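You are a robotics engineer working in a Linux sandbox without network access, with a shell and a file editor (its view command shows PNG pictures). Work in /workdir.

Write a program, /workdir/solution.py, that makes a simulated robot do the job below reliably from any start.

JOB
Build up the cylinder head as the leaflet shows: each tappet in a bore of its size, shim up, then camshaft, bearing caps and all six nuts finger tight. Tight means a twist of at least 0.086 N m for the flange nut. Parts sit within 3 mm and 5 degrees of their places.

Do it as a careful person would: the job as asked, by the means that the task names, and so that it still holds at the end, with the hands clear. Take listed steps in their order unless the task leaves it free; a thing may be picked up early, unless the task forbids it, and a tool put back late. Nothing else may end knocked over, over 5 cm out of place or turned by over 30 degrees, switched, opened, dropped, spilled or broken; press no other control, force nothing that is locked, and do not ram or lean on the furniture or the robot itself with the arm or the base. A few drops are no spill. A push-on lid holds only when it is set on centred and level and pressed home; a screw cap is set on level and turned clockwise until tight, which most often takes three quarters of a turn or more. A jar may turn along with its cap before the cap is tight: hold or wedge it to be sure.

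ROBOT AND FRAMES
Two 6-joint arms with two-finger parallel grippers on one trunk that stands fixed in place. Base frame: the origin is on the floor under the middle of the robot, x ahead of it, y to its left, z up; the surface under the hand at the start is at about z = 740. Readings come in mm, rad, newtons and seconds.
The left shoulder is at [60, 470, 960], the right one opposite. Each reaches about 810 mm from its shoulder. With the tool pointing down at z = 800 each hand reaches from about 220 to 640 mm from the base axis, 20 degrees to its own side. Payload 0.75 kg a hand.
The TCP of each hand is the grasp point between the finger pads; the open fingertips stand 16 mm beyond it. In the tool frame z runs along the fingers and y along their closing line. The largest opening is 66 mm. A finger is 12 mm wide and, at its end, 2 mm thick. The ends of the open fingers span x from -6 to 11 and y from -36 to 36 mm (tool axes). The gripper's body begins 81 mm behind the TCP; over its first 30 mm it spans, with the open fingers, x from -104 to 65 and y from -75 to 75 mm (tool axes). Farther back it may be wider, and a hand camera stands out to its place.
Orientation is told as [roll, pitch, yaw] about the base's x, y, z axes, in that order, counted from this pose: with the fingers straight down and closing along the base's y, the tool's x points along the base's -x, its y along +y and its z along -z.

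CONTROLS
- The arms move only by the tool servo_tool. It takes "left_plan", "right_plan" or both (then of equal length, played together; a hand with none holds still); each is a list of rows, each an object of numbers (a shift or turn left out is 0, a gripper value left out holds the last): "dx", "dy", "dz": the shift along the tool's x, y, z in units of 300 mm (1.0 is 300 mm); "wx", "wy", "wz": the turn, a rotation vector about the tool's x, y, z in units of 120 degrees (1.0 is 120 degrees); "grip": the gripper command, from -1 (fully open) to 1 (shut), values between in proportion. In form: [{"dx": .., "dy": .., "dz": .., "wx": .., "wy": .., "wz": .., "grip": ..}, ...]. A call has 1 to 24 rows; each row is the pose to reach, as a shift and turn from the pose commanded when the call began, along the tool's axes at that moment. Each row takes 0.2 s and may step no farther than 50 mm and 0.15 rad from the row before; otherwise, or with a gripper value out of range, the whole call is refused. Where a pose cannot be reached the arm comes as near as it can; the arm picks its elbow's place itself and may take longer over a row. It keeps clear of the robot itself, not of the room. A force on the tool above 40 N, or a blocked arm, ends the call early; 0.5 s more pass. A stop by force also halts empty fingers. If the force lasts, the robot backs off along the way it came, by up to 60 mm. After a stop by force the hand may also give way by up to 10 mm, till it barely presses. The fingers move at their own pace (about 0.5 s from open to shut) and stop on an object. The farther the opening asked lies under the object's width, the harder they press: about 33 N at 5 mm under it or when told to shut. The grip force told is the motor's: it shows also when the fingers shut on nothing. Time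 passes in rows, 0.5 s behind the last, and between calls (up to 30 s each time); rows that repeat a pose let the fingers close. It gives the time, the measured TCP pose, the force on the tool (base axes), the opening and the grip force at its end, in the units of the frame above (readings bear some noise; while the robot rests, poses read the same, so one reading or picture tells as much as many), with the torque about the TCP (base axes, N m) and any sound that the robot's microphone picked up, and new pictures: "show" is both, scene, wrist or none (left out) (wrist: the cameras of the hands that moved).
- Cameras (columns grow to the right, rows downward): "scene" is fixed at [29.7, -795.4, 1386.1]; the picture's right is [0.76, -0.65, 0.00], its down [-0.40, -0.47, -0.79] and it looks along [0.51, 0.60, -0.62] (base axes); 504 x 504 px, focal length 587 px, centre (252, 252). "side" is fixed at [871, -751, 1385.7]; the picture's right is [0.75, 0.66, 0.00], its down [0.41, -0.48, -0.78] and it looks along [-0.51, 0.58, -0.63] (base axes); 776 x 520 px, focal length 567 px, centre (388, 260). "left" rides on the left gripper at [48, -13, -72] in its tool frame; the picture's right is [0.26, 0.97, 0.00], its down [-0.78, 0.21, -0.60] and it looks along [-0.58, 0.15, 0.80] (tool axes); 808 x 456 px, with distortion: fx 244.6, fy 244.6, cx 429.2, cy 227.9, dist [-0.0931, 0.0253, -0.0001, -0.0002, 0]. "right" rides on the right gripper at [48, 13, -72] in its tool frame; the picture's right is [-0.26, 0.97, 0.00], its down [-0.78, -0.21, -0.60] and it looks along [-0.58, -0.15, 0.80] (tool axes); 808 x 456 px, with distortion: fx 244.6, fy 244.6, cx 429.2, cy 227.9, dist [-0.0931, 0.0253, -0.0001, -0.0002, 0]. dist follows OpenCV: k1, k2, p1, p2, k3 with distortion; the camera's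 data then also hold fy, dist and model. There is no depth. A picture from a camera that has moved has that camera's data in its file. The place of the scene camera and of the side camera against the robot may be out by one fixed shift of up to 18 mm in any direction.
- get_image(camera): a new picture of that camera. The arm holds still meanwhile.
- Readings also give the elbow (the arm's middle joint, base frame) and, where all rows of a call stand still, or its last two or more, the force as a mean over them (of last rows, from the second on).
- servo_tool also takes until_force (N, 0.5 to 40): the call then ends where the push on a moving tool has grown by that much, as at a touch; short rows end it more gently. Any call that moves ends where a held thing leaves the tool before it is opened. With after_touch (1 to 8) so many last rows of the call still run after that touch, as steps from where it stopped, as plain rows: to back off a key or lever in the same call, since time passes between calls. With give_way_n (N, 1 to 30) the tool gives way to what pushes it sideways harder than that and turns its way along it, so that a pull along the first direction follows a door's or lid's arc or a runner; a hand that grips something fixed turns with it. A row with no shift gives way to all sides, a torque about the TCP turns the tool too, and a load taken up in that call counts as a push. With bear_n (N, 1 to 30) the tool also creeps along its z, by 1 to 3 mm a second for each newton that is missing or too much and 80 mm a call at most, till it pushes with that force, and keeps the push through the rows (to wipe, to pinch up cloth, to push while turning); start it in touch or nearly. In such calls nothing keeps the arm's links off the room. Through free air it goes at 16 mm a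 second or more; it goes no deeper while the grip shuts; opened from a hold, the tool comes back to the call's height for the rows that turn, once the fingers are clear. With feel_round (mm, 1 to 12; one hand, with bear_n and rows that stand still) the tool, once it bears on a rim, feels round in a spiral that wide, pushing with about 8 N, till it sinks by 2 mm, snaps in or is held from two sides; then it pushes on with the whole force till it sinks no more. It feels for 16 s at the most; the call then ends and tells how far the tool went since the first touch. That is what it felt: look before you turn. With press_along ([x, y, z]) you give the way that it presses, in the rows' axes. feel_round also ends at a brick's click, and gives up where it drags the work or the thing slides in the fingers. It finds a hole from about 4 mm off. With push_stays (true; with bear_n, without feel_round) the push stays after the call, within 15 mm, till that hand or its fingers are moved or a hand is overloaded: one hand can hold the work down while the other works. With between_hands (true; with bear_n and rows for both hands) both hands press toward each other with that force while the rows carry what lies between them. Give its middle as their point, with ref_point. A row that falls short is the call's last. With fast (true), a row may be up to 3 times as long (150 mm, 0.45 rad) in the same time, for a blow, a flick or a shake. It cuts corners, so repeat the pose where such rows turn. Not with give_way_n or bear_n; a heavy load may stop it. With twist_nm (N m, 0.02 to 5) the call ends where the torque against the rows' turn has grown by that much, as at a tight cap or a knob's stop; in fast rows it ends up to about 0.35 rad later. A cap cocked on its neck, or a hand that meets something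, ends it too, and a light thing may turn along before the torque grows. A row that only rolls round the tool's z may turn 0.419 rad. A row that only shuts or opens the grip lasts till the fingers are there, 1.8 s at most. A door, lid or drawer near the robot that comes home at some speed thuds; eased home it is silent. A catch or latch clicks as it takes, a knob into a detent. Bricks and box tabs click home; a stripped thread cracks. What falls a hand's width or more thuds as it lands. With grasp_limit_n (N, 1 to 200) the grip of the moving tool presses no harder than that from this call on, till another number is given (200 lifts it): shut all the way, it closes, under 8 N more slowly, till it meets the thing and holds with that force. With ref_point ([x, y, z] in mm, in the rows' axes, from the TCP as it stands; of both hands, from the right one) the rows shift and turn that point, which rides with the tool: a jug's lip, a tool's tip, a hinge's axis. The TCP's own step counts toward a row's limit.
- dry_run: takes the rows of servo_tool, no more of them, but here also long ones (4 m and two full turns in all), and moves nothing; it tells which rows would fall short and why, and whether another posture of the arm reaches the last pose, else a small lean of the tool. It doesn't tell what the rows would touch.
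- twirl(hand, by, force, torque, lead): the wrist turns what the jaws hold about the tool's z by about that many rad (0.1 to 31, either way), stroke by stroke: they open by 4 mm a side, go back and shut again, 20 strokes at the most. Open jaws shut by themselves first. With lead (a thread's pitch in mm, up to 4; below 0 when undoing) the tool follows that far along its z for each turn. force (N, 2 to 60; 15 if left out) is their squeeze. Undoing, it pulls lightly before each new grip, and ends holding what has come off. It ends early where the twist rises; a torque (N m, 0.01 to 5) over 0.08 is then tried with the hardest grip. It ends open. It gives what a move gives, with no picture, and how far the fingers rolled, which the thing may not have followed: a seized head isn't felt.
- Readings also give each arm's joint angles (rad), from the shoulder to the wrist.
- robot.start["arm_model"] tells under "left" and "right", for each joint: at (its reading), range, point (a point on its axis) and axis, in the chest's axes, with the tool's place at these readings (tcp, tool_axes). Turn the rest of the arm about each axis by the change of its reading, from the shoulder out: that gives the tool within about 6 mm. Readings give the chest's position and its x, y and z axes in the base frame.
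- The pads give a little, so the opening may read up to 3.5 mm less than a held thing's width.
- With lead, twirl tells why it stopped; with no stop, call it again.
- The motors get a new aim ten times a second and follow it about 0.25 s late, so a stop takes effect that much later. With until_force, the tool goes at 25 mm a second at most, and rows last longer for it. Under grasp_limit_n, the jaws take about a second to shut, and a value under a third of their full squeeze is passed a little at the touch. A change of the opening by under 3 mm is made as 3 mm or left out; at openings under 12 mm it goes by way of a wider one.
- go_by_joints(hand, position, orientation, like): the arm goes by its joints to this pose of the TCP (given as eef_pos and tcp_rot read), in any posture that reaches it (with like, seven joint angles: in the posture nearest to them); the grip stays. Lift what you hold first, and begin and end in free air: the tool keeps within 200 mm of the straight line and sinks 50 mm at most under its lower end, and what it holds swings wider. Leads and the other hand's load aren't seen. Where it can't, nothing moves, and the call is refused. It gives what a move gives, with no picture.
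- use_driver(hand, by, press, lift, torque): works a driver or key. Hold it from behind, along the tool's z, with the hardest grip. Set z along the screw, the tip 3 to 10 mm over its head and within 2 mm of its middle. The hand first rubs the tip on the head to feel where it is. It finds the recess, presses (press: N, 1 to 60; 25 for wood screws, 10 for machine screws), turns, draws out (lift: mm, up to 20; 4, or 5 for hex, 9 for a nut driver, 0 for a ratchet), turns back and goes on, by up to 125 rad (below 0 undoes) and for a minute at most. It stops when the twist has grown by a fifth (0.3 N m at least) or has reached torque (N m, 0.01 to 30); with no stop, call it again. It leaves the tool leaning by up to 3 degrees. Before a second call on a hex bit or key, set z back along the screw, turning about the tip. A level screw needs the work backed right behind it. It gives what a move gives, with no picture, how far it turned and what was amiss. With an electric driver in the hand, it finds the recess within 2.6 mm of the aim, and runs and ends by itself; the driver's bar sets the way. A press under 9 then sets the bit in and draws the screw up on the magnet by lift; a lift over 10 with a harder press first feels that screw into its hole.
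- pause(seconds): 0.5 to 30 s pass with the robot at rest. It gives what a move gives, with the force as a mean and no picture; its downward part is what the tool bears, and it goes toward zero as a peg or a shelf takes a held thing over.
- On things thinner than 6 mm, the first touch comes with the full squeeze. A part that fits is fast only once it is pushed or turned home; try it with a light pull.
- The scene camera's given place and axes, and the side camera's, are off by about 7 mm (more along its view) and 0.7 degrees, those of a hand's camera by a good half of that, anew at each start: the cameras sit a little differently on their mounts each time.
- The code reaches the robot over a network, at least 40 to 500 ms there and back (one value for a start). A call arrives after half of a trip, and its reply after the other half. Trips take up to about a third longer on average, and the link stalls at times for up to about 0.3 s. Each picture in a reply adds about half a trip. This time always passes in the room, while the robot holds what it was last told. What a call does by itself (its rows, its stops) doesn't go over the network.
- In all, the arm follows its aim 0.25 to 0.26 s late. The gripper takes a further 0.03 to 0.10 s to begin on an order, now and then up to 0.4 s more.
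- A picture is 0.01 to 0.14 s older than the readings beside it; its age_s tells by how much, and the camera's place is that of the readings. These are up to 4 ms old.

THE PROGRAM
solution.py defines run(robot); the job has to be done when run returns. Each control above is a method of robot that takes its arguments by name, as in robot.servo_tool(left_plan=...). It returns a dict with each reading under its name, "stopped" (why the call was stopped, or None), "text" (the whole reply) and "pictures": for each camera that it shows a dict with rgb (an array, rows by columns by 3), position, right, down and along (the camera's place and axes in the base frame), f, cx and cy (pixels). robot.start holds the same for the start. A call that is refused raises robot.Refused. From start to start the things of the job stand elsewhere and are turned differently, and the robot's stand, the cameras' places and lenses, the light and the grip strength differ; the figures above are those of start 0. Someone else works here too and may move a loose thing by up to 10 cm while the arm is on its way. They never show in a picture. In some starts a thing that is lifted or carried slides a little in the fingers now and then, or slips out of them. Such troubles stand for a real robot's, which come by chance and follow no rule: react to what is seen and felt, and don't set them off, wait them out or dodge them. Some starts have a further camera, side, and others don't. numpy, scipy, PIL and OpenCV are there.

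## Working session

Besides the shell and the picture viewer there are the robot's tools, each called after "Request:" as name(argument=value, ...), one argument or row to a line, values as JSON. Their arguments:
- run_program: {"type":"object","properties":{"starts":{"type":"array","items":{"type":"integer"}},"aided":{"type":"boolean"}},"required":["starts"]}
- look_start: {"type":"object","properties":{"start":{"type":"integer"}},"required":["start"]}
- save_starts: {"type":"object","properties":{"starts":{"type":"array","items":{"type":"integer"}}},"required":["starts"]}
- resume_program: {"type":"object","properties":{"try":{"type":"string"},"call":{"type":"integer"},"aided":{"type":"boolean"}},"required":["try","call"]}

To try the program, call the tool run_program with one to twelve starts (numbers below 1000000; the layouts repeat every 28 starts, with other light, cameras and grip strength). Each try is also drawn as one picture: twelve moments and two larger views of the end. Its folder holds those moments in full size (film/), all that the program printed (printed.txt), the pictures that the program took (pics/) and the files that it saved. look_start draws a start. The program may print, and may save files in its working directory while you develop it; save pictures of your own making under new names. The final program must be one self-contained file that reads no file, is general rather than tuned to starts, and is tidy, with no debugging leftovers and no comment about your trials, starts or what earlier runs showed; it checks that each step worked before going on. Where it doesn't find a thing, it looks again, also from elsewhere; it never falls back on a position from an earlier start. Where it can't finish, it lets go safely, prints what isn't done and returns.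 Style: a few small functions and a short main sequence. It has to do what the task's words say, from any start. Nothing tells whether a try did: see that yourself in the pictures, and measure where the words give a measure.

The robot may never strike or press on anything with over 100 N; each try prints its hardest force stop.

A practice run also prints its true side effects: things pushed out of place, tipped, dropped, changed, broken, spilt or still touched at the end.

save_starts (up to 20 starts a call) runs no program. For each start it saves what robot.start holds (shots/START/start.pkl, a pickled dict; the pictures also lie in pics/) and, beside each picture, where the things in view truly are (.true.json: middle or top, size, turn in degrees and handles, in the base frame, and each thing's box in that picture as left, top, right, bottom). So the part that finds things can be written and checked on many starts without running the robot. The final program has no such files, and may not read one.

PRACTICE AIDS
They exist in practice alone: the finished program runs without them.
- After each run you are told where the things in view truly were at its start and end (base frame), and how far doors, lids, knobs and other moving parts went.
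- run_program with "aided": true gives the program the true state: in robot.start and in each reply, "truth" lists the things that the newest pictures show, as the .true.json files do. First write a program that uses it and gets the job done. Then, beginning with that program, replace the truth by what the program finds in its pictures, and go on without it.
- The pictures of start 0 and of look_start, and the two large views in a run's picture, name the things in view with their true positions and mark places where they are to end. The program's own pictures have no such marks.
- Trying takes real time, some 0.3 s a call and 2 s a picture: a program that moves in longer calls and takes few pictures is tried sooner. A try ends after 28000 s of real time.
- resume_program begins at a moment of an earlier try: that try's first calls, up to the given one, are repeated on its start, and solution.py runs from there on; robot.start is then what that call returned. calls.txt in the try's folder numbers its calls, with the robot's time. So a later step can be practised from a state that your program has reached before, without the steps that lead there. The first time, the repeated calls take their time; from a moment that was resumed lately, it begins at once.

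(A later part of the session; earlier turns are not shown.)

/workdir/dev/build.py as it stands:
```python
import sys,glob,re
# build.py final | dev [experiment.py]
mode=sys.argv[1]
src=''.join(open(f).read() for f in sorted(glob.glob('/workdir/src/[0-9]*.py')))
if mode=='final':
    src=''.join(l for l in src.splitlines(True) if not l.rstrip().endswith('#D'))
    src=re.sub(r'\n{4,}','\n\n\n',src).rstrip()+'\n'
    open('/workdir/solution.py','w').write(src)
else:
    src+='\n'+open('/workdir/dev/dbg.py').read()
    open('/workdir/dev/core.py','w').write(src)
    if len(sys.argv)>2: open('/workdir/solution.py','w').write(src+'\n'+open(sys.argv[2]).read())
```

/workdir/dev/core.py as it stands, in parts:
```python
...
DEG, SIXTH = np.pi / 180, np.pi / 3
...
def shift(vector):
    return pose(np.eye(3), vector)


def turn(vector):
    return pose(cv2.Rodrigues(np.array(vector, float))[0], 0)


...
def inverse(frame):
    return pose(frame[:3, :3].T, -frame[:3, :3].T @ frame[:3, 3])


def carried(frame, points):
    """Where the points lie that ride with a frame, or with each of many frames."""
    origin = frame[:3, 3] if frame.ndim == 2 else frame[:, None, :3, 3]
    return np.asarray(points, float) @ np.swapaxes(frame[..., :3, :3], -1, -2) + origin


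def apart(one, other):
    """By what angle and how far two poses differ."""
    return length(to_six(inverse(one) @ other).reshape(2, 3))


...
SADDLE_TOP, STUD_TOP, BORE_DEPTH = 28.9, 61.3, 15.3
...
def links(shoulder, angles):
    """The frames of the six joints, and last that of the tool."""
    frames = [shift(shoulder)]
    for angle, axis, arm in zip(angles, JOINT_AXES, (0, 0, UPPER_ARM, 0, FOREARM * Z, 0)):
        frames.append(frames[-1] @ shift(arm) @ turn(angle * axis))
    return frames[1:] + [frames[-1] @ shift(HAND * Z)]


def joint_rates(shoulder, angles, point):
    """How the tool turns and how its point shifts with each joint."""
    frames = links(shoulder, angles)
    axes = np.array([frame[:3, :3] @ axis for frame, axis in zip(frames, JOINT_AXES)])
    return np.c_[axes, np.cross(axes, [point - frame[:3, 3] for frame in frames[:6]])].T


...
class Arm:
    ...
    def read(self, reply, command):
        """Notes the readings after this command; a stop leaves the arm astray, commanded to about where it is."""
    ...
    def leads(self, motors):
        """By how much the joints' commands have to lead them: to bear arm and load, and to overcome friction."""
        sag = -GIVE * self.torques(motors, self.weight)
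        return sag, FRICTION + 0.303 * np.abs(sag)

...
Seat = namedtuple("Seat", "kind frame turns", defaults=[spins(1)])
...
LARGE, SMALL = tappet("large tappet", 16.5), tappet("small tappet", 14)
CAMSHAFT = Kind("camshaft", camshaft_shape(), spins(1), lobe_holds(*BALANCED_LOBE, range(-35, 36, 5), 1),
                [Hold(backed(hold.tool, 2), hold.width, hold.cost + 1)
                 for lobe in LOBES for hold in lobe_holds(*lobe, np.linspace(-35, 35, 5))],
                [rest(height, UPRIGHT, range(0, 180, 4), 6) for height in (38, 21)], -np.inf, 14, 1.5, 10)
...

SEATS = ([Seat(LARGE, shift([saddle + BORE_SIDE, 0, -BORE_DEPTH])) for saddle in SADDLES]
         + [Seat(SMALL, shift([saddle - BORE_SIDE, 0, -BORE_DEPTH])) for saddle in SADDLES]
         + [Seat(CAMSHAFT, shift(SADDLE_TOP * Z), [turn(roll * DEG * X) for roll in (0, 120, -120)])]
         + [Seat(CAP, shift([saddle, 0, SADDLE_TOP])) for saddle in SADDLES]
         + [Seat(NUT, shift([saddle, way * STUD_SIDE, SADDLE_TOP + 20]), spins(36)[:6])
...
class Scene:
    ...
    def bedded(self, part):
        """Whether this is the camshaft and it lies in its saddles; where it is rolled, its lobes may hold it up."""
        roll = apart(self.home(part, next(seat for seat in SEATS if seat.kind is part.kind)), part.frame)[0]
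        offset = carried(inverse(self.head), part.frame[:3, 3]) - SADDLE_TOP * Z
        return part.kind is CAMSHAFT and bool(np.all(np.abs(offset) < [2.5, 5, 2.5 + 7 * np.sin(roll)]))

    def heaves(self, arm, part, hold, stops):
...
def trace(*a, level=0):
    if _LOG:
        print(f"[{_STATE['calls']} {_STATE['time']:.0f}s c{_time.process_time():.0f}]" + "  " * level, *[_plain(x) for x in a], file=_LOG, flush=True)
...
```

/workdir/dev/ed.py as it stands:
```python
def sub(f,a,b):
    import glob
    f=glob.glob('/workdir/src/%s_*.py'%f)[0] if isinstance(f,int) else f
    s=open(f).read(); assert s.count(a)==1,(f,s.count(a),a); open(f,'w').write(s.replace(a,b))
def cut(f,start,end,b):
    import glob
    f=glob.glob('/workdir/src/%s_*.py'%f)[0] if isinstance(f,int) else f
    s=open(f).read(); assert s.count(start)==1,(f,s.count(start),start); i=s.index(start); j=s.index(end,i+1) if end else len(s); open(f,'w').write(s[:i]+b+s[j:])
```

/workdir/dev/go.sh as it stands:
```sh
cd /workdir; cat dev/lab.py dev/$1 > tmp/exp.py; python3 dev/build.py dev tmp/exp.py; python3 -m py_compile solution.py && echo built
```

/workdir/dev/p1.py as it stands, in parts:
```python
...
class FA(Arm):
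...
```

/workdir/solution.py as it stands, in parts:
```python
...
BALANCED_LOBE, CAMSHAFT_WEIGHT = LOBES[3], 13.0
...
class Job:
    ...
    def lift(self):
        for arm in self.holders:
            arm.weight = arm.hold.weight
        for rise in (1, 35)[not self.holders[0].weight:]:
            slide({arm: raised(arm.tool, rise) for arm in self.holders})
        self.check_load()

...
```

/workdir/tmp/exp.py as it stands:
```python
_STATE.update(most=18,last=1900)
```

```bash
cd /workdir && cat > tmp/a.py <<'EOF'
from p1 import *
import glob,re
A={s:FA(s) for s in('left','right')}
for f in sorted(glob.glob('/tmp/store/053_start*'))[:12]:
    T=open(f+'/trace.txt').read()
    for seg in T.split('TIGHTEN')[1:]:
        head=seg.split('\n')[0];seg=seg.split('inspect')[0];P=[];Zs=[]
        for m in re.finditer(r'send (\w+) (20|12|13|11) at \[([^\]]*)\] e \[([^\]]*)\] q \[([^\]]*)\]',seg):
            a=A[m[1]];e=np.array(m[4].split(),float)/1000;q=np.array(m[5].split(),float)/1000
            sag,fr=a.leads(q);lag=e-sag;st=lag-np.clip(lag,-fr,fr)
            J=joint_rates(a.shoulder,q,links(a.shoulder,q)[-1][:3,3])
            P.append(-J[5]@st);Zs.append(float(m[3].split()[2]))
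        if P: print(f[15:],head[:22].ljust(22),len(P),'z',' '.join('%.0f'%(z-Zs[0]) for z in Zs[::5]),'| press',' '.join('%.0f'%max(P[i:i+5]) for i in range(0,len(P),5)))
EOF
dev/py ../tmp/a.py | awk 'NR%2==0'
```

```text
start1  right 0 300.0 30.76 8 36 z 0 -3 -3 -4 -5 -6 -7 -9 | press 0 1 0 0 0 0 0 -0
start1  right 0 0.0 33.76 8.0 35 z 0 -2 -3 -5 -5 -7 -7 | press 0 0 0 0 0 0 0
start1  right 0 305.0 26.23 7 36 z 0 -2 -4 -4 -5 -7 -7 -9 | press 2 1 2 1 2 1 1 0
start11  right 28 30.0 32.93 8 36 z 0 -3 -4 -6 -6 -8 -8 -11 | press 3 3 3 3 2 2 3 1
start11  right 7 25.0 26.77 8. 36 z 0 -3 -4 -5 -6 -7 -8 -9 | press 2 3 2 1 2 3 2 -0
start11  right 35 40.0 31.48 8 36 z 0 -4 -5 -6 -7 -7 -8 -10 | press 3 3 3 3 3 3 4 3
start12  right 50 40.0 32.19 8 36 z 0 -3 -5 -6 -7 -8 -8 -9 | press 3 2 2 3 3 2 2 -1
start12  right 20 35.0 27.1 8. 36 z 0 -3 -3 -5 -6 -8 -8 -9 | press 2 2 2 2 2 2 2 0
start12  left 23 325.0 5.8 8.0 36 z 0 -3 -4 -6 -6 -8 -9 -9 | press 2 3 2 2 2 2 3 2
start14  right 32 35.0 9.91 8. 36 z 0 -2 -3 -4 -5 -6 -6 -6 | press 1 2 1 1 1 1 2 2
start14  right 10 30.0 31.24 8 36 z 0 -2 -2 -3 -5 -6 -6 -7 | press 1 0 1 1 1 1 1 -0
start14  right 38 40.0 4.8 8.0 36 z 0 -2 -2 -4 -5 -6 -6 -7 | press 1 1 2 1 2 1 2 2
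start16  right 20 35.0 5.99 8. 36 z 0 -2 -4 -4 -5 -6 -7 -8 | press 1 2 1 2 2 1 1 0
start16  right 0 280.0 58.42 8 37 z 0 -2 -2 -3 -4 -5 -7 -7 | press 0 1 1 0 0 1 2 1
start16  right 23 45.0 36.18 8 34 z 0 -2 -4 -5 -6 -8 -9 | press 2 2 2 2 2 2 2
start199  right 10 40.0 10.54 8 36 z 0 -1 -3 -3 -5 -6 -7 -8 | press 1 1 2 2 1 1 1 2
start199  right 0 0.0 32.66 8.0 36 z 0 -2 -4 -5 -6 -5 -5 -8 | press 0 0 -0 0 1 2 0 0
start199  right 18 45.0 26.71 8 36 z 0 -3 -4 -5 -6 -6 -8 -9 | press 2 2 2 2 2 2 2 1
start21  left 45 325.0 14.28 8 9 z 0 -2 | press 2 7
start21  left 28 330.0 28.85 8 36 z 0 -2 -4 -4 -6 -7 -7 -8 | press 1 1 1 1 2 1 2 0
start21  left 32 320.0 25.81 8 36 z 0 -1 -3 -5 -5 -6 -7 -8 | press 2 2 2 2 2 1 1 1
start22  right 0 0.0 34.47 8.0 36 z 0 -6 -5 -7 -7 -9 -8 -10 | press 1 1 0 0 0 1 0 0
start22  right 18 45.0 28.02 8 36 z 0 -2 -4 -5 -6 -6 -8 -9 | press 2 2 2 2 2 2 2 0
start22  right 0 145.0 52.95 8 26 z 0 -1 -4 -5 -6 -8 | press 0 1 1 1 1 0
start23  right 23 30.0 31.1 8. 36 z 0 -3 -4 -6 -6 -6 -8 -9 | press 3 2 2 3 3 2 3 0
start23  left 50 320.0 3.83 8. 36 z 0 -1 -2 -3 -4 -5 -6 -7 | press 1 2 1 0 1 1 1 -1
start23  right 28 40.0 31.03 8 36 z 0 -3 -4 -4 -6 -5 -8 -8 | press 3 2 3 2 2 2 2 2
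start24  right 0 0.0 33.01 8.0 35 z 0 -3 -2 -4 -4 -6 -7 | press 0 0 0 0 1 0 0
start24  right 7 45.0 37.61 8. 35 z 0 -3 -4 -5 -6 -7 -8 | press 2 2 2 2 2 1 0
start24  right 0 0.0 32.27 8.0 36 z 0 -6 -6 -6 -8 -9 -11 -9 | press 0 0 -0 0 1 0 0 0
start3  right 0 285.0 56.16 8 37 z 0 -2 -3 -4 -5 -6 -7 -9 | press 0 1 0 1 0 0 1 0
start3  right 20 45.0 36.89 8 24 z 0 -3 -4 -5 -6 | press 2 2 2 2 6
start3  right 0 0.0 32.26 8.0 36 z 0 -4 -5 -5 -7 -7 -9 -10 | press 1 2 2 1 2 2 0 0
start3  right 18 45.0 26.37 8 36 z 0 -2 -3 -5 -5 -6 -7 -9 | press 3 2 2 2 2 2 2 1
start7  left 20 315.0 53.97 8 32 z 0 -2 -4 -6 -6 -8 -8 | press 1 1 2 1 2 1 0
start7  right 12 45.0 34.92 8 36 z 0 -2 -3 -4 -5 -6 -6 -8 | press 1 1 1 1 1 1 1 0
start7  left 0 70.0 41.07 8.0 37 z 0 -3 -3 -5 -6 -7 -9 -9 | press 1 0 1 1 1 1 2 1
```

```bash
cd /workdir && cat src/1_geometry.py src/2_shapes.py
```

```text
"""Builds up the cylinder head: tappets, camshaft, bearing caps and nuts.

The hand cameras match the edges of simple models of the parts. The bolted head
serves as a gauge by which both arms learn the errors of their joints.
Lengths are in mm and angles in rad; a pose is a 4 x 4 matrix.
"""
import contextlib
import functools
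import itertools
from collections import namedtuple

import cv2
import numpy as np
from scipy.spatial.transform import Rotation

X, Y, Z = np.eye(3)
DEG, SIXTH = np.pi / 180, np.pi / 3
DOWN = np.diag([-1.0, 1.0, -1.0, 1.0])


class Trouble(Exception):
    """A step that did not work."""


class Surprise(Trouble):
    """A part that lies otherwise than planned for."""


class Missing(Trouble):
    """A part that is nowhere to be seen."""


# ---------------------------------------------------------------- geometry

def length(v):
    return np.sqrt(np.einsum("...i,...i", v, v))


def unit(v):
    return v / (length(v)[..., None] + 1e-12)


def nearest(points, centre):
    return sorted(points, key=lambda point: length(point - centre))


def pose(rotation, position):
    result = np.eye(4)
    result[:3, :3], result[:3, 3] = rotation, position
    return result


def shift(vector):
    return pose(np.eye(3), vector)


def turn(vector):
    return pose(cv2.Rodrigues(np.array(vector, float))[0], 0)


def spins(count):
    return np.array([turn(2 * np.pi * index / count * Z) for index in range(count)])


def from_six(six):
    return shift(six[3:]) @ turn(six[:3])


def to_six(frame):
    return np.r_[Rotation.from_matrix(frame[:3, :3]).as_rotvec(), frame[:3, 3]]


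def inverse(frame):
    return pose(frame[:3, :3].T, -frame[:3, :3].T @ frame[:3, 3])


def carried(frame, points):
    """Where the points lie that ride with a frame, or with each of many frames."""
    origin = frame[:3, 3] if frame.ndim == 2 else frame[:, None, :3, 3]
    return np.asarray(points, float) @ np.swapaxes(frame[..., :3, :3], -1, -2) + origin


def apart(one, other):
    """By what angle and how far two poses differ."""
    return length(to_six(inverse(one) @ other).reshape(2, 3))


def between(start, end, count):
    """So many poses on the straight way from one pose to another, which is the last of them."""
    step = to_six(inverse(start) @ end)
    return [start @ from_six(step * part) for part in np.linspace(0, 1, count + 1)[1:]]


def heading(frame):
    return np.arctan2(frame[1, 0], frame[0, 0])


def lean(frame):
    return np.arccos(np.clip(frame[..., 2, 2], -1, 1))


def upright(position, yaw=0.0):
    return shift(position) @ turn(yaw * Z)


def raised(frame, height):
    return shift(height * Z) @ frame


def backed(tool, distance):
    """The tool moved upward, but square to its closing line, so that neither finger brushes what lies between."""
    return shift(distance * unit(Z - tool[2, 1] * tool[:3, 1])) @ tool


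def pointing(azimuth, tilt):
    """Tool axes with the fingers down, then swung out towards the azimuth by the tilt."""
    return turn(azimuth * Z) @ turn(-tilt * Y) @ DOWN


# ---------------------------------------------------------------- models

def brightness(rgb):
    return rgb @ np.float32([0.45, 0.45, 0.1])


def whiteness(rgb):
    """Measured partly by ratios, so that steel shows its edges whatever it mirrors."""
    return 0.7 * rgb.min(2) + 25 * np.log(rgb.min(2) + 10)


def warmth(rgb):
    """High for brass, also where it is dark or glares, and low for all that is round it."""
    red, blue = rgb[..., 0], rgb[..., 2]
    return (red - 0.6 * blue + np.minimum(brightness(rgb), 1.5 * (red - blue))) / 2


def shade(rgb):
    return 16 * np.sqrt(rgb.max(2))


def not_black(rgb):
    return np.minimum(rgb.max(2), 130)


SHINY = 2


class Shape:
    """The edges that a thing shows in a picture, and the solids that it is made of.

    An edge sample holds: point, tangent, way into its face, the face's normal, and
    whether that face is brighter (1), darker (-1) or either (0) than what lies beyond.
    Times SHINY, this holds only while the metal mirrors the ceiling. Faces that mirror
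    the bench are sought in the dull colour, if at all: in the hand, or on brass that lies on its side.
    """

    def __init__(self, colour=brightness, dull=None):
        self.colour, self.dull = colour, dull
        self.edges, self.outlines, self.blocks, self.rods, self.pits = [], [], [], [], []
        self.low, self.high = np.full(3, np.inf), np.full(3, -np.inf)

    def line(self, start, end, inward, normal, sign, count):
        start, end = np.array(start, float), np.array(end, float)
        for part in (np.arange(count) + 0.5) / count:
            self.edges.append(np.r_[start + part * (end - start), unit(end - start), inward, normal, sign])

    def face(self, corners, pitch):
        """A flat of metal whose corners run anticlockwise."""
        sides = np.stack([corners, np.roll(corners, -1, 0)], 1)
        normal = unit(np.cross(sides[:, 0], sides[:, 1]).sum(0))
        for start, end in sides:
            inward, count = np.cross(normal, unit(end - start)), round(length(end - start) / pitch)
            self.line(start, end, inward, normal, SHINY, count)

    def ring(self, centre, radius, sign, count, axis=Z):
        first = np.cross(Y, axis)
        for angle in np.arange(count) * 2 * np.pi / count:
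            out = first * np.cos(angle) + np.cross(axis, first) * np.sin(angle)
            self.edges.append(np.r_[centre + radius * out, np.cross(axis, out), -out, axis, sign])

    def band(self, low, high, radius, sign, count):
        for out, along in spins(count)[:, :3, :2].transpose(0, 2, 1):
            normal = unit(out - 0.15 * Z * (sign < 0))
            for height, inward in ((low, Z), (high, -Z)):
                self.edges.append(np.r_[radius * out + height * Z, along, inward, normal, sign])

    def box(self, corner, opposite):
        low, high = np.minimum(corner, opposite), np.maximum(corner, opposite)
        self.blocks.append((np.r_[np.eye(3), -np.eye(3)], np.r_[high, -low]))
        self.low, self.high = np.minimum(self.low, low), np.maximum(self.high, high)

    def rod(self, start, end, radius, sign=0, counts=None, corners=()):
        """A cylinder, or a prism with these corners; counts tells how many samples its sides and its two ends get."""
        start, end = np.array(start, float), np.array(end, float)
        self.rods.append((start, end, radius))
        girth = radius * (1 - unit(end - start))
        self.low, self.high = np.minimum(self.low, start - girth), np.maximum(self.high, end + girth)
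        if counts:
            self.outlines.append((start, end, radius, sign, counts, corners))

    @property
    def middle(self):
        return (self.low + self.high) / 2

    def skin(self):
        """Points on the box that encloses the thing."""
        ticks = [np.linspace(low, high, 2 + int((high - low) / 20)) for low, high in zip(self.low, self.high)]
        return np.array(list(itertools.product(*ticks)))

    def samples(self, eye):
        rows = [np.reshape(self.edges, (-1, 13))]
        for start, end, radius, sign, counts, corners in self.outlines:
            axis = unit(end - start)
            along = (eye - start) @ axis
            across = eye - start - along * axis
            front = unit(across)
            side = np.cross(axis, front)
            limit = np.arccos(min(radius / (length(across) + 1e-6), 1))
            parts = (np.arange(counts[0])[:, None] + 0.5) / max(counts[0], 1)
            for way in (-1, 1):
                out = front * np.cos(limit) + way * side * np.sin(limit)
                rows.append(np.c_[start + parts * (end - start) + max(corners, key=out.dot, default=radius * out),
                                  np.tile(np.r_[axis, -out, front, sign], (counts[0], 1))])
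            for centre, count, inward in ((start, counts[1], axis), (end, counts[2], -axis)):
                parts = (2 * np.arange(count)[:, None] + 1) / max(count, 1) - 1
                facing = (eye - centre) @ inward < 0
                angles = np.pi + parts * (np.pi - limit) if facing else parts * limit
                out = front * np.cos(angles) + side * np.sin(angles)
                rows.append(np.c_[centre + radius * out, np.cross(axis, out), -out if facing else 0 * out + inward,
                                  np.tile(np.r_[unit(eye - centre), sign], (count, 1))])
        return np.vstack(rows)

    def hides(self, points, eye, margin=-0.3):
        """Which points the solids hide from the eye."""
        rays = eye - points + 1e-9
        hidden, sunk = np.zeros((2, len(points)), bool)
        for centre, radius in self.pits:
            rise = (centre[2] - points[:, 2]) / rays[:, 2]
            inside = (length((points - centre)[:, :2]) < radius + 0.1) & (rise > 1e-4)
            hidden |= inside & (length((points + rise[:, None] * rays - centre)[:, :2]) > radius - 1)
            sunk |= inside
        for index, (normals, limits) in enumerate(self.blocks):
            speed = rays @ normals.T
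            cross = (limits + margin - points @ normals.T) / speed
            enter, leave = np.where(speed < 0, cross, 0).max(1), np.where(speed > 0, cross, 1).min(1)
            hidden |= (leave > np.maximum(enter, 0)) & ~(sunk & (index == 0))
        for start, end, radius in self.rods:
            axis = unit(end - start)
            along, speed = (points - start) @ axis, rays @ axis
            ends = np.array([-margin - along, length(end - start) + margin - along]) / speed
            enter, leave = np.maximum(ends.min(0), 0), np.minimum(ends.max(0), 1)
            off, drift = points - start - along[:, None] * axis, rays - speed[:, None] * axis
            closest = np.clip(-(off * drift).sum(1) / ((drift ** 2).sum(1) + 1e-9), enter, leave)
            hidden |= (leave > enter) & (length(off + closest[:, None] * drift) < radius + margin)
        return hidden

    def distance(self, points):
        """How far each point lies from the solids."""
        gaps = [length(np.maximum(points @ normals.T - limits, 0)) for normals, limits in self.blocks]
        for start, end, radius in self.rods:
            axis = unit(end - start)
            along = (points - start) @ axis
            across = length(points - start - along[..., None] * axis) - radius
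            gaps.append(np.hypot(np.maximum(across, 0), np.maximum(np.maximum(-along, along - length(end - start)), 0)))
        return np.min(gaps, axis=0)


BENCH, PLATE, DECK = 740.0, 751.0, 814.0
SADDLES, STUD_SIDE, BORE_SIDE = (-92.0, 0.0, 92.0), 23.0, 26.1
SADDLE_TOP, STUD_TOP, BORE_DEPTH = 28.9, 61.3, 15.3
LOBES = list(zip([saddle + way * BORE_SIDE for saddle in SADDLES for way in (-1, 1)], (0, 120, 120, -120, -120, 0)))
FINGERTIP = 16.8


def head_shape():
    """Origin in the middle of the deck, x towards the sprocket end."""
    shape = Shape()
    shape.box([-146.3, -59.6, BENCH - DECK], [146.3, 59.6, 0])
    for way in (-1, 1):
        shape.line([way * 146.3, -50, 0], [way * 146.3, 50, 0], -way * X, Z, 1, 20)
        shape.line([-146.3, way * 59.6, 4.3], [146.3, way * 59.6, 4.3], -way * Y, Z, 1, 40)
        shape.box([-146.3, way * 52.6, 0], [146.3, way * 59.6, 4.3])
        for along in (-119.1, -101.1, 101.1, 119.1):
            shape.ring(np.array([along, way * 74, -58.7]), 4.9, 1, 6)
    for saddle in SADDLES:
        for along, radius in ((saddle + BORE_SIDE, 17.0), (saddle - BORE_SIDE, 14.55)):
            shape.ring(along * X, radius, -1, 32)
            shape.ring(along * X - BORE_DEPTH * Z, 8.4, -1, 16)
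            shape.pits.append((along * X, radius))
        shape.box([saddle - 8, -31.7, 0], [saddle + 8, 31.7, SADDLE_TOP - 12.2])
        for way in (-1, 1):
            face, end, top = saddle + way * 7.75, way * 31.7, SADDLE_TOP
            shape.box([saddle - 8, way * 9.8, 0], [saddle + 8, end, top])
            shape.rod([saddle, way * STUD_SIDE, top], [saddle, way * STUD_SIDE, STUD_TOP], 3.65, -1, (8, 4, 6))
            shape.line([face, -31.7, 0], [face, 31.7, 0], Z, way * X, -1, 12)
            shape.line([saddle - 7, end, 0], [saddle + 7, end, 0], Z, way * Y, -1, 4)
            shape.line([saddle - 7, end, top], [saddle + 7, end, top], -Z, way * Y, -1, 4)
            shape.line([saddle - 7, way * 12.2, top], [saddle + 7, way * 12.2, top], way * Y, Z, 1, 4)
            for side in (-1, 1):
                shape.line([face, side * 12.2, top], [face, side * 31.7, top], -Z, way * X, -1, 5)
                shape.line([face, side * 31.7, 0], [face, side * 31.7, top], -side * Y, way * X, 0, 5)
    return shape


def finger_shape(opening):
    """Both fingers in the tool frame; each is a wedge that widens away from its tip."""
    shape = Shape(not_black)
    shape.low, shape.high = np.array([-30, -80, -90]), np.array([30, 80, FINGERTIP])
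    for way in (-1, 1):
        inner = opening / 2 + 0.15
        tip = np.array([0, way * inner, FINGERTIP])
        far, near = np.array([-0.36, way * 0.099, -1]), np.array([0.21, way * 0.412, -1])
        shape.line(tip + 7.1 * X, tip - 0.8 * X, -Z, -Z, -1, 8)
        shape.line(tip - 1.53 * X + far, tip - 1.53 * X + 50 * far, X, X - Z, -1, 24)
        corner = tip + [7.8, way * 2.88, 0]
        shape.line(corner + near, corner + 33 * near, -X, -X - Z, -1, 24)
        normals = unit(np.array([Z, [1, 0, 0.21], [-1, 0, 0.36], [0, -way, -0.099], [0, way, 0.412]]))
        shape.blocks.append((normals, (normals * [tip, corner, tip - 1.53 * X, tip, corner]).sum(1)))
    return shape


def tappet_shape(radius):
    shape = Shape(whiteness)
    shape.rod(0 * Z, 27 * Z, radius)
    shape.ring(27 * Z, radius - 0.4, SHINY, 30)
    shape.ring(27 * Z, radius - 2.62, -SHINY, 42)
    shape.ring(0 * Z, radius - 0.2, SHINY, 54, -Z)
    shape.band(0.3, 26.7, radius, SHINY, 72)
    shape.band(12, 15, radius, -1, 30)
    return shape


def cap_shape():
    shape, half, end = Shape(whiteness, whiteness), 7.9, 31.85
    shape.box([-half, -end, 0], [half, end, 20])
    shape.face([(half, end, 20), (-half, end, 20), (-half, -end, 20), (half, -end, 20)], 2.6)
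    arch = [(half, -12.2 * np.cos(angle), 12.2 * np.sin(angle)) for angle in np.linspace(0, np.pi, 15)]
    for spin in spins(2):
        shape.face(carried(spin, [*arch, (half, end, 0), (half, end, 20), (half, -end, 20), (half, -end, 0)]), 2.6)
        shape.face(carried(spin, [(half, end, 0), (-half, end, 0), (-half, end, 20), (half, end, 20)]), 1.3)
        shape.face(carried(spin, [(half, 12.2, 0), (-half, 12.2, 0), (-half, end, 0), (half, end, 0)]), 2.2)
        for height, axis in ((0, -Z), (20, Z)):
            shape.ring(carried(spin, [0, STUD_SIDE, height]), 4.45, -SHINY, 16, axis)
    return shape


def nut_shape():
    shape, corners = Shape(warmth, whiteness), 7.5 * spins(6)[:, :3, 1]
    shape.rod(0 * Z, 1.6 * Z, 7.7, 1, (0, 12, 0))
    shape.rod(1.7 * Z, 12 * Z, 6.5, 1, (6, 0, 0), corners)
    shape.face(corners + 12 * Z, 1.5)
    shape.ring(0 * Z, 7.5, SHINY, 24, -Z)
    shape.band(0, 0.9, 7.9, SHINY, 42)
    for height, axis in ((0, -Z), (12, Z)):
        shape.ring(height * Z, 4.08, -SHINY, 30, axis)
    for one, other in zip(np.roll(corners, 1, 0), corners):
        shape.face([one + 1.8 * Z, other + 1.8 * Z, other + 12 * Z, one + 12 * Z], 1.1)
    return shape


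def camshaft_shape():
    """Origin in the middle journal, x towards the sprocket, the outer lobes' noses up."""
    shape = Shape(shade)
    shape.rod(-133.3 * X, 173.7 * X, 12, 0, (40, 0, 0))
    for lobe, roll in LOBES:
        nose = turn(roll * DEG * X)[:3, 2]
        for out, radius, count in ((0, 16.4, 10), (8.1, 11.7, 8), (16.3, 7, 6)):
            shape.rod((lobe - 6) * X + out * nose, (lobe + 6) * X + out * nose, radius, -1, (3, count, count))
        for way in (-1, 1):
            shape.ring((lobe + 6 * way) * X, 12, 1, 20, way * X)
    for collar in (81, 103):
        shape.rod((collar - 1.2) * X, (collar + 1.2) * X, 15.5, 0, (0, 10, 10))
    shape.rod(159.5 * X, 164 * X, 28, -1, (2, 20, 20))
    return shape


def cradle_shape():
    """Origin in the middle of the plate's top."""
    shape, end, side = Shape(warmth), 114.5, 27.5
    shape.box([-end, -side, BENCH - PLATE], [end, side, 0])
    for way, post in ((-1, -92), (1, 46)):
        shape.line([-end, way * side, 0], [end, way * side, 0], -way * Y, Z, 1, 36)
        shape.line([way * end, -side, 0], [way * end, side, 0], -way * X, Z, 1, 18)
        shape.box([post - 5.5, -25, 0], [post + 5.5, 25, 30])
    return shape


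def slab_shape(corner, opposite):
    shape = Shape()
    shape.box(corner, opposite)
    return shape


def gripper_points(closed, opening):
    """Points on the skin of the hand, with the fingers anywhere between the two openings."""
    points = []
    for back in (0, 2, *range(5, 58, 4), 63, 69, 80):
        thin = -1.5 - 0.36 * min(back, 60), 7.8 + 0.21 * min(back, 60) + 8 * (48 < back < 70)
        wide = closed / 2 + 0.1 * back, opening / 2 + 2.3 + 0.41 * min(back, 48)
        ticks = [np.linspace(low, high, 2 + int((high - low) / 5)) for low, high in (thin, wide)]
        points += [(x, way * y, FINGERTIP - back) for x, y, way in itertools.product(*ticks, (-1, 1))
                   if x in thin or y in wide]
    points += itertools.product((-20, -5, 10, 25), (-18, -6, 6, 18), [-69])
    points += itertools.product((-22, 25), np.linspace(-77, 77, 11), (-81, -100))
    points += itertools.product((-30, 30), (-35, 35), (-130, -165, -200))
    bumps = (47, -80), (57, -70), (66, -80), (57, -90), (35, -80), (-50, -112), (-75, -102), (-104, -90), (-124, -125)
    return np.array(points + [(x, y, z) for x, z in bumps for y in (-24, -8, 8, 24)])


HEAD = head_shape()
BEAM, LEAFLET = slab_shape([-150, -650, BENCH], [185, 650, 842]), slab_shape([-220, -60, 0], [260, 0, 310])
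```

```bash
cd /workdir && cat > tmp/e.py <<'EOF'
from ed import *
sub(7,'''            arm.weight = arm.hold.weight
        for rise''','''            arm.weight = arm.hold.weight
            if arm.weight == CAMSHAFT_WEIGHT:
                print("Only one hand can take the camshaft where it lies; this is more than its rated payload.")
        for rise''')
EOF
dev/py ../tmp/e.py; python3 dev/build.py final; python3 -m py_compile solution.py && wc -l solution.py; awk 'length>120' solution.py; grep -n "trace\|#D\|keep(\|save(\|versus\|deviation\|tilt_of\|Spy\|open(" solution.py; python3 -m pyflakes solution.py 2>&1 | head; cat > tmp/a.py <<'EOF'
import ast,builtins,re
s=open('/workdir/solution.py').read();t=ast.parse(s)
defs={n.name for n in ast.walk(t) if isinstance(n,(ast.FunctionDef,ast.ClassDef))}
stores={n.id for n in ast.walk(t) if isinstance(n,ast.Name) and isinstance(n.ctx,ast.Store)}|{a.arg for a in ast.walk(t) if isinstance(a,ast.arg)}|{(a.asname or a.name) for n in ast.walk(t) if isinstance(n,(ast.Import,ast.ImportFrom)) for a in n.names}|{h.name for h in ast.walk(t) if isinstance(h,ast.ExceptHandler)}
loads={n.id for n in ast.walk(t) if isinstance(n,ast.Name) and isinstance(n.ctx,ast.Load)}
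attrs={n.attr for n in ast.walk(t) if isinstance(n,ast.Attribute)}
print('undefined',loads-stores-defs-set(dir(builtins)));print('unused defs',defs-loads-attrs);print('unused names',stores-loads)
EOF
dev/py ../tmp/a.py; cp solution.py tmp/final_054.py; rm -rf tmp/src_054; cp -r src tmp/src_054; tail -25 solution.py
```

```text
1955 solution.py
python3.13: No module named pyflakes
undefined set()
unused defs {'run', '__init__'}
unused names {None, '_'}
        if arm.load:
            stops = [Stop(frame) for frame in self.scene.relays(arm.load)] + self.scene.dumps(arm)
            self.put(self.scene.choose_stop(arm, arm.load, arm.hold, stops))
        arm.grip(min(arm.opening + 8, 66))
        self.park(arm)


def run(robot):
    job, undone = Job(robot), list(SEATS)
    try:
        job.persist(3, job.calibrate)
        for kind in KINDS:
            job.persist(3, job.search, kind, 8)
        for arm in job.arms:
            job.persist(3, job.find_bare_spot, arm)
        for seat in SEATS:
            job.persist(24, job.fill, seat)
            del undone[0]
            if seat.kind is CAMSHAFT:
                job.return_cradle()
    except Trouble as trouble:
        print(f"Stopped: {trouble}. Not done:", ", ".join(seat.kind.name for seat in undone))
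    for arm in job.arms:
        with contextlib.suppress(Trouble):
            job.persist(3, job.withdraw, arm)
```

```bash
cd /workdir && cat > tmp/e.py <<'EOF'
from ed import *
sub(6,'''        roll = apart(self.home(part, next(seat for seat in SEATS if seat.kind is part.kind)), part.frame)[0]
        offset = carried(inverse(self.head), part.frame[:3, 3]) - SADDLE_TOP * Z
        return part.kind is CAMSHAFT and bool(np.all(np.abs(offset) < [2.5, 5, 2.5 + 7 * np.sin(roll)]))
''','''        if part.kind is not CAMSHAFT:
            return False
        home = self.home(part, CAMSHAFT_SEAT)
        offset, roll = (part.frame - home)[:3, 3] @ self.head[:3, :3], apart(home, part.frame)[0]
        return bool(np.all(np.abs(offset) < [2.5, 5, 2.5 + 7 * np.sin(roll)]))
''')
sub(5,'''SEATS = ([Seat(LARGE''','''CAMSHAFT_SEAT = Seat(CAMSHAFT, shift(SADDLE_TOP * Z), [turn(roll * DEG * X) for roll in (0, 120, -120)])
SEATS = ([Seat(LARGE''')
sub(5,'''         + [Seat(CAMSHAFT, shift(SADDLE_TOP * Z), [turn(roll * DEG * X) for roll in (0, 120, -120)])]
''','''         + [CAMSHAFT_SEAT]
''')
EOF
dev/py ../tmp/e.py; sh dev/go.sh y15.py
```

```text
built
```

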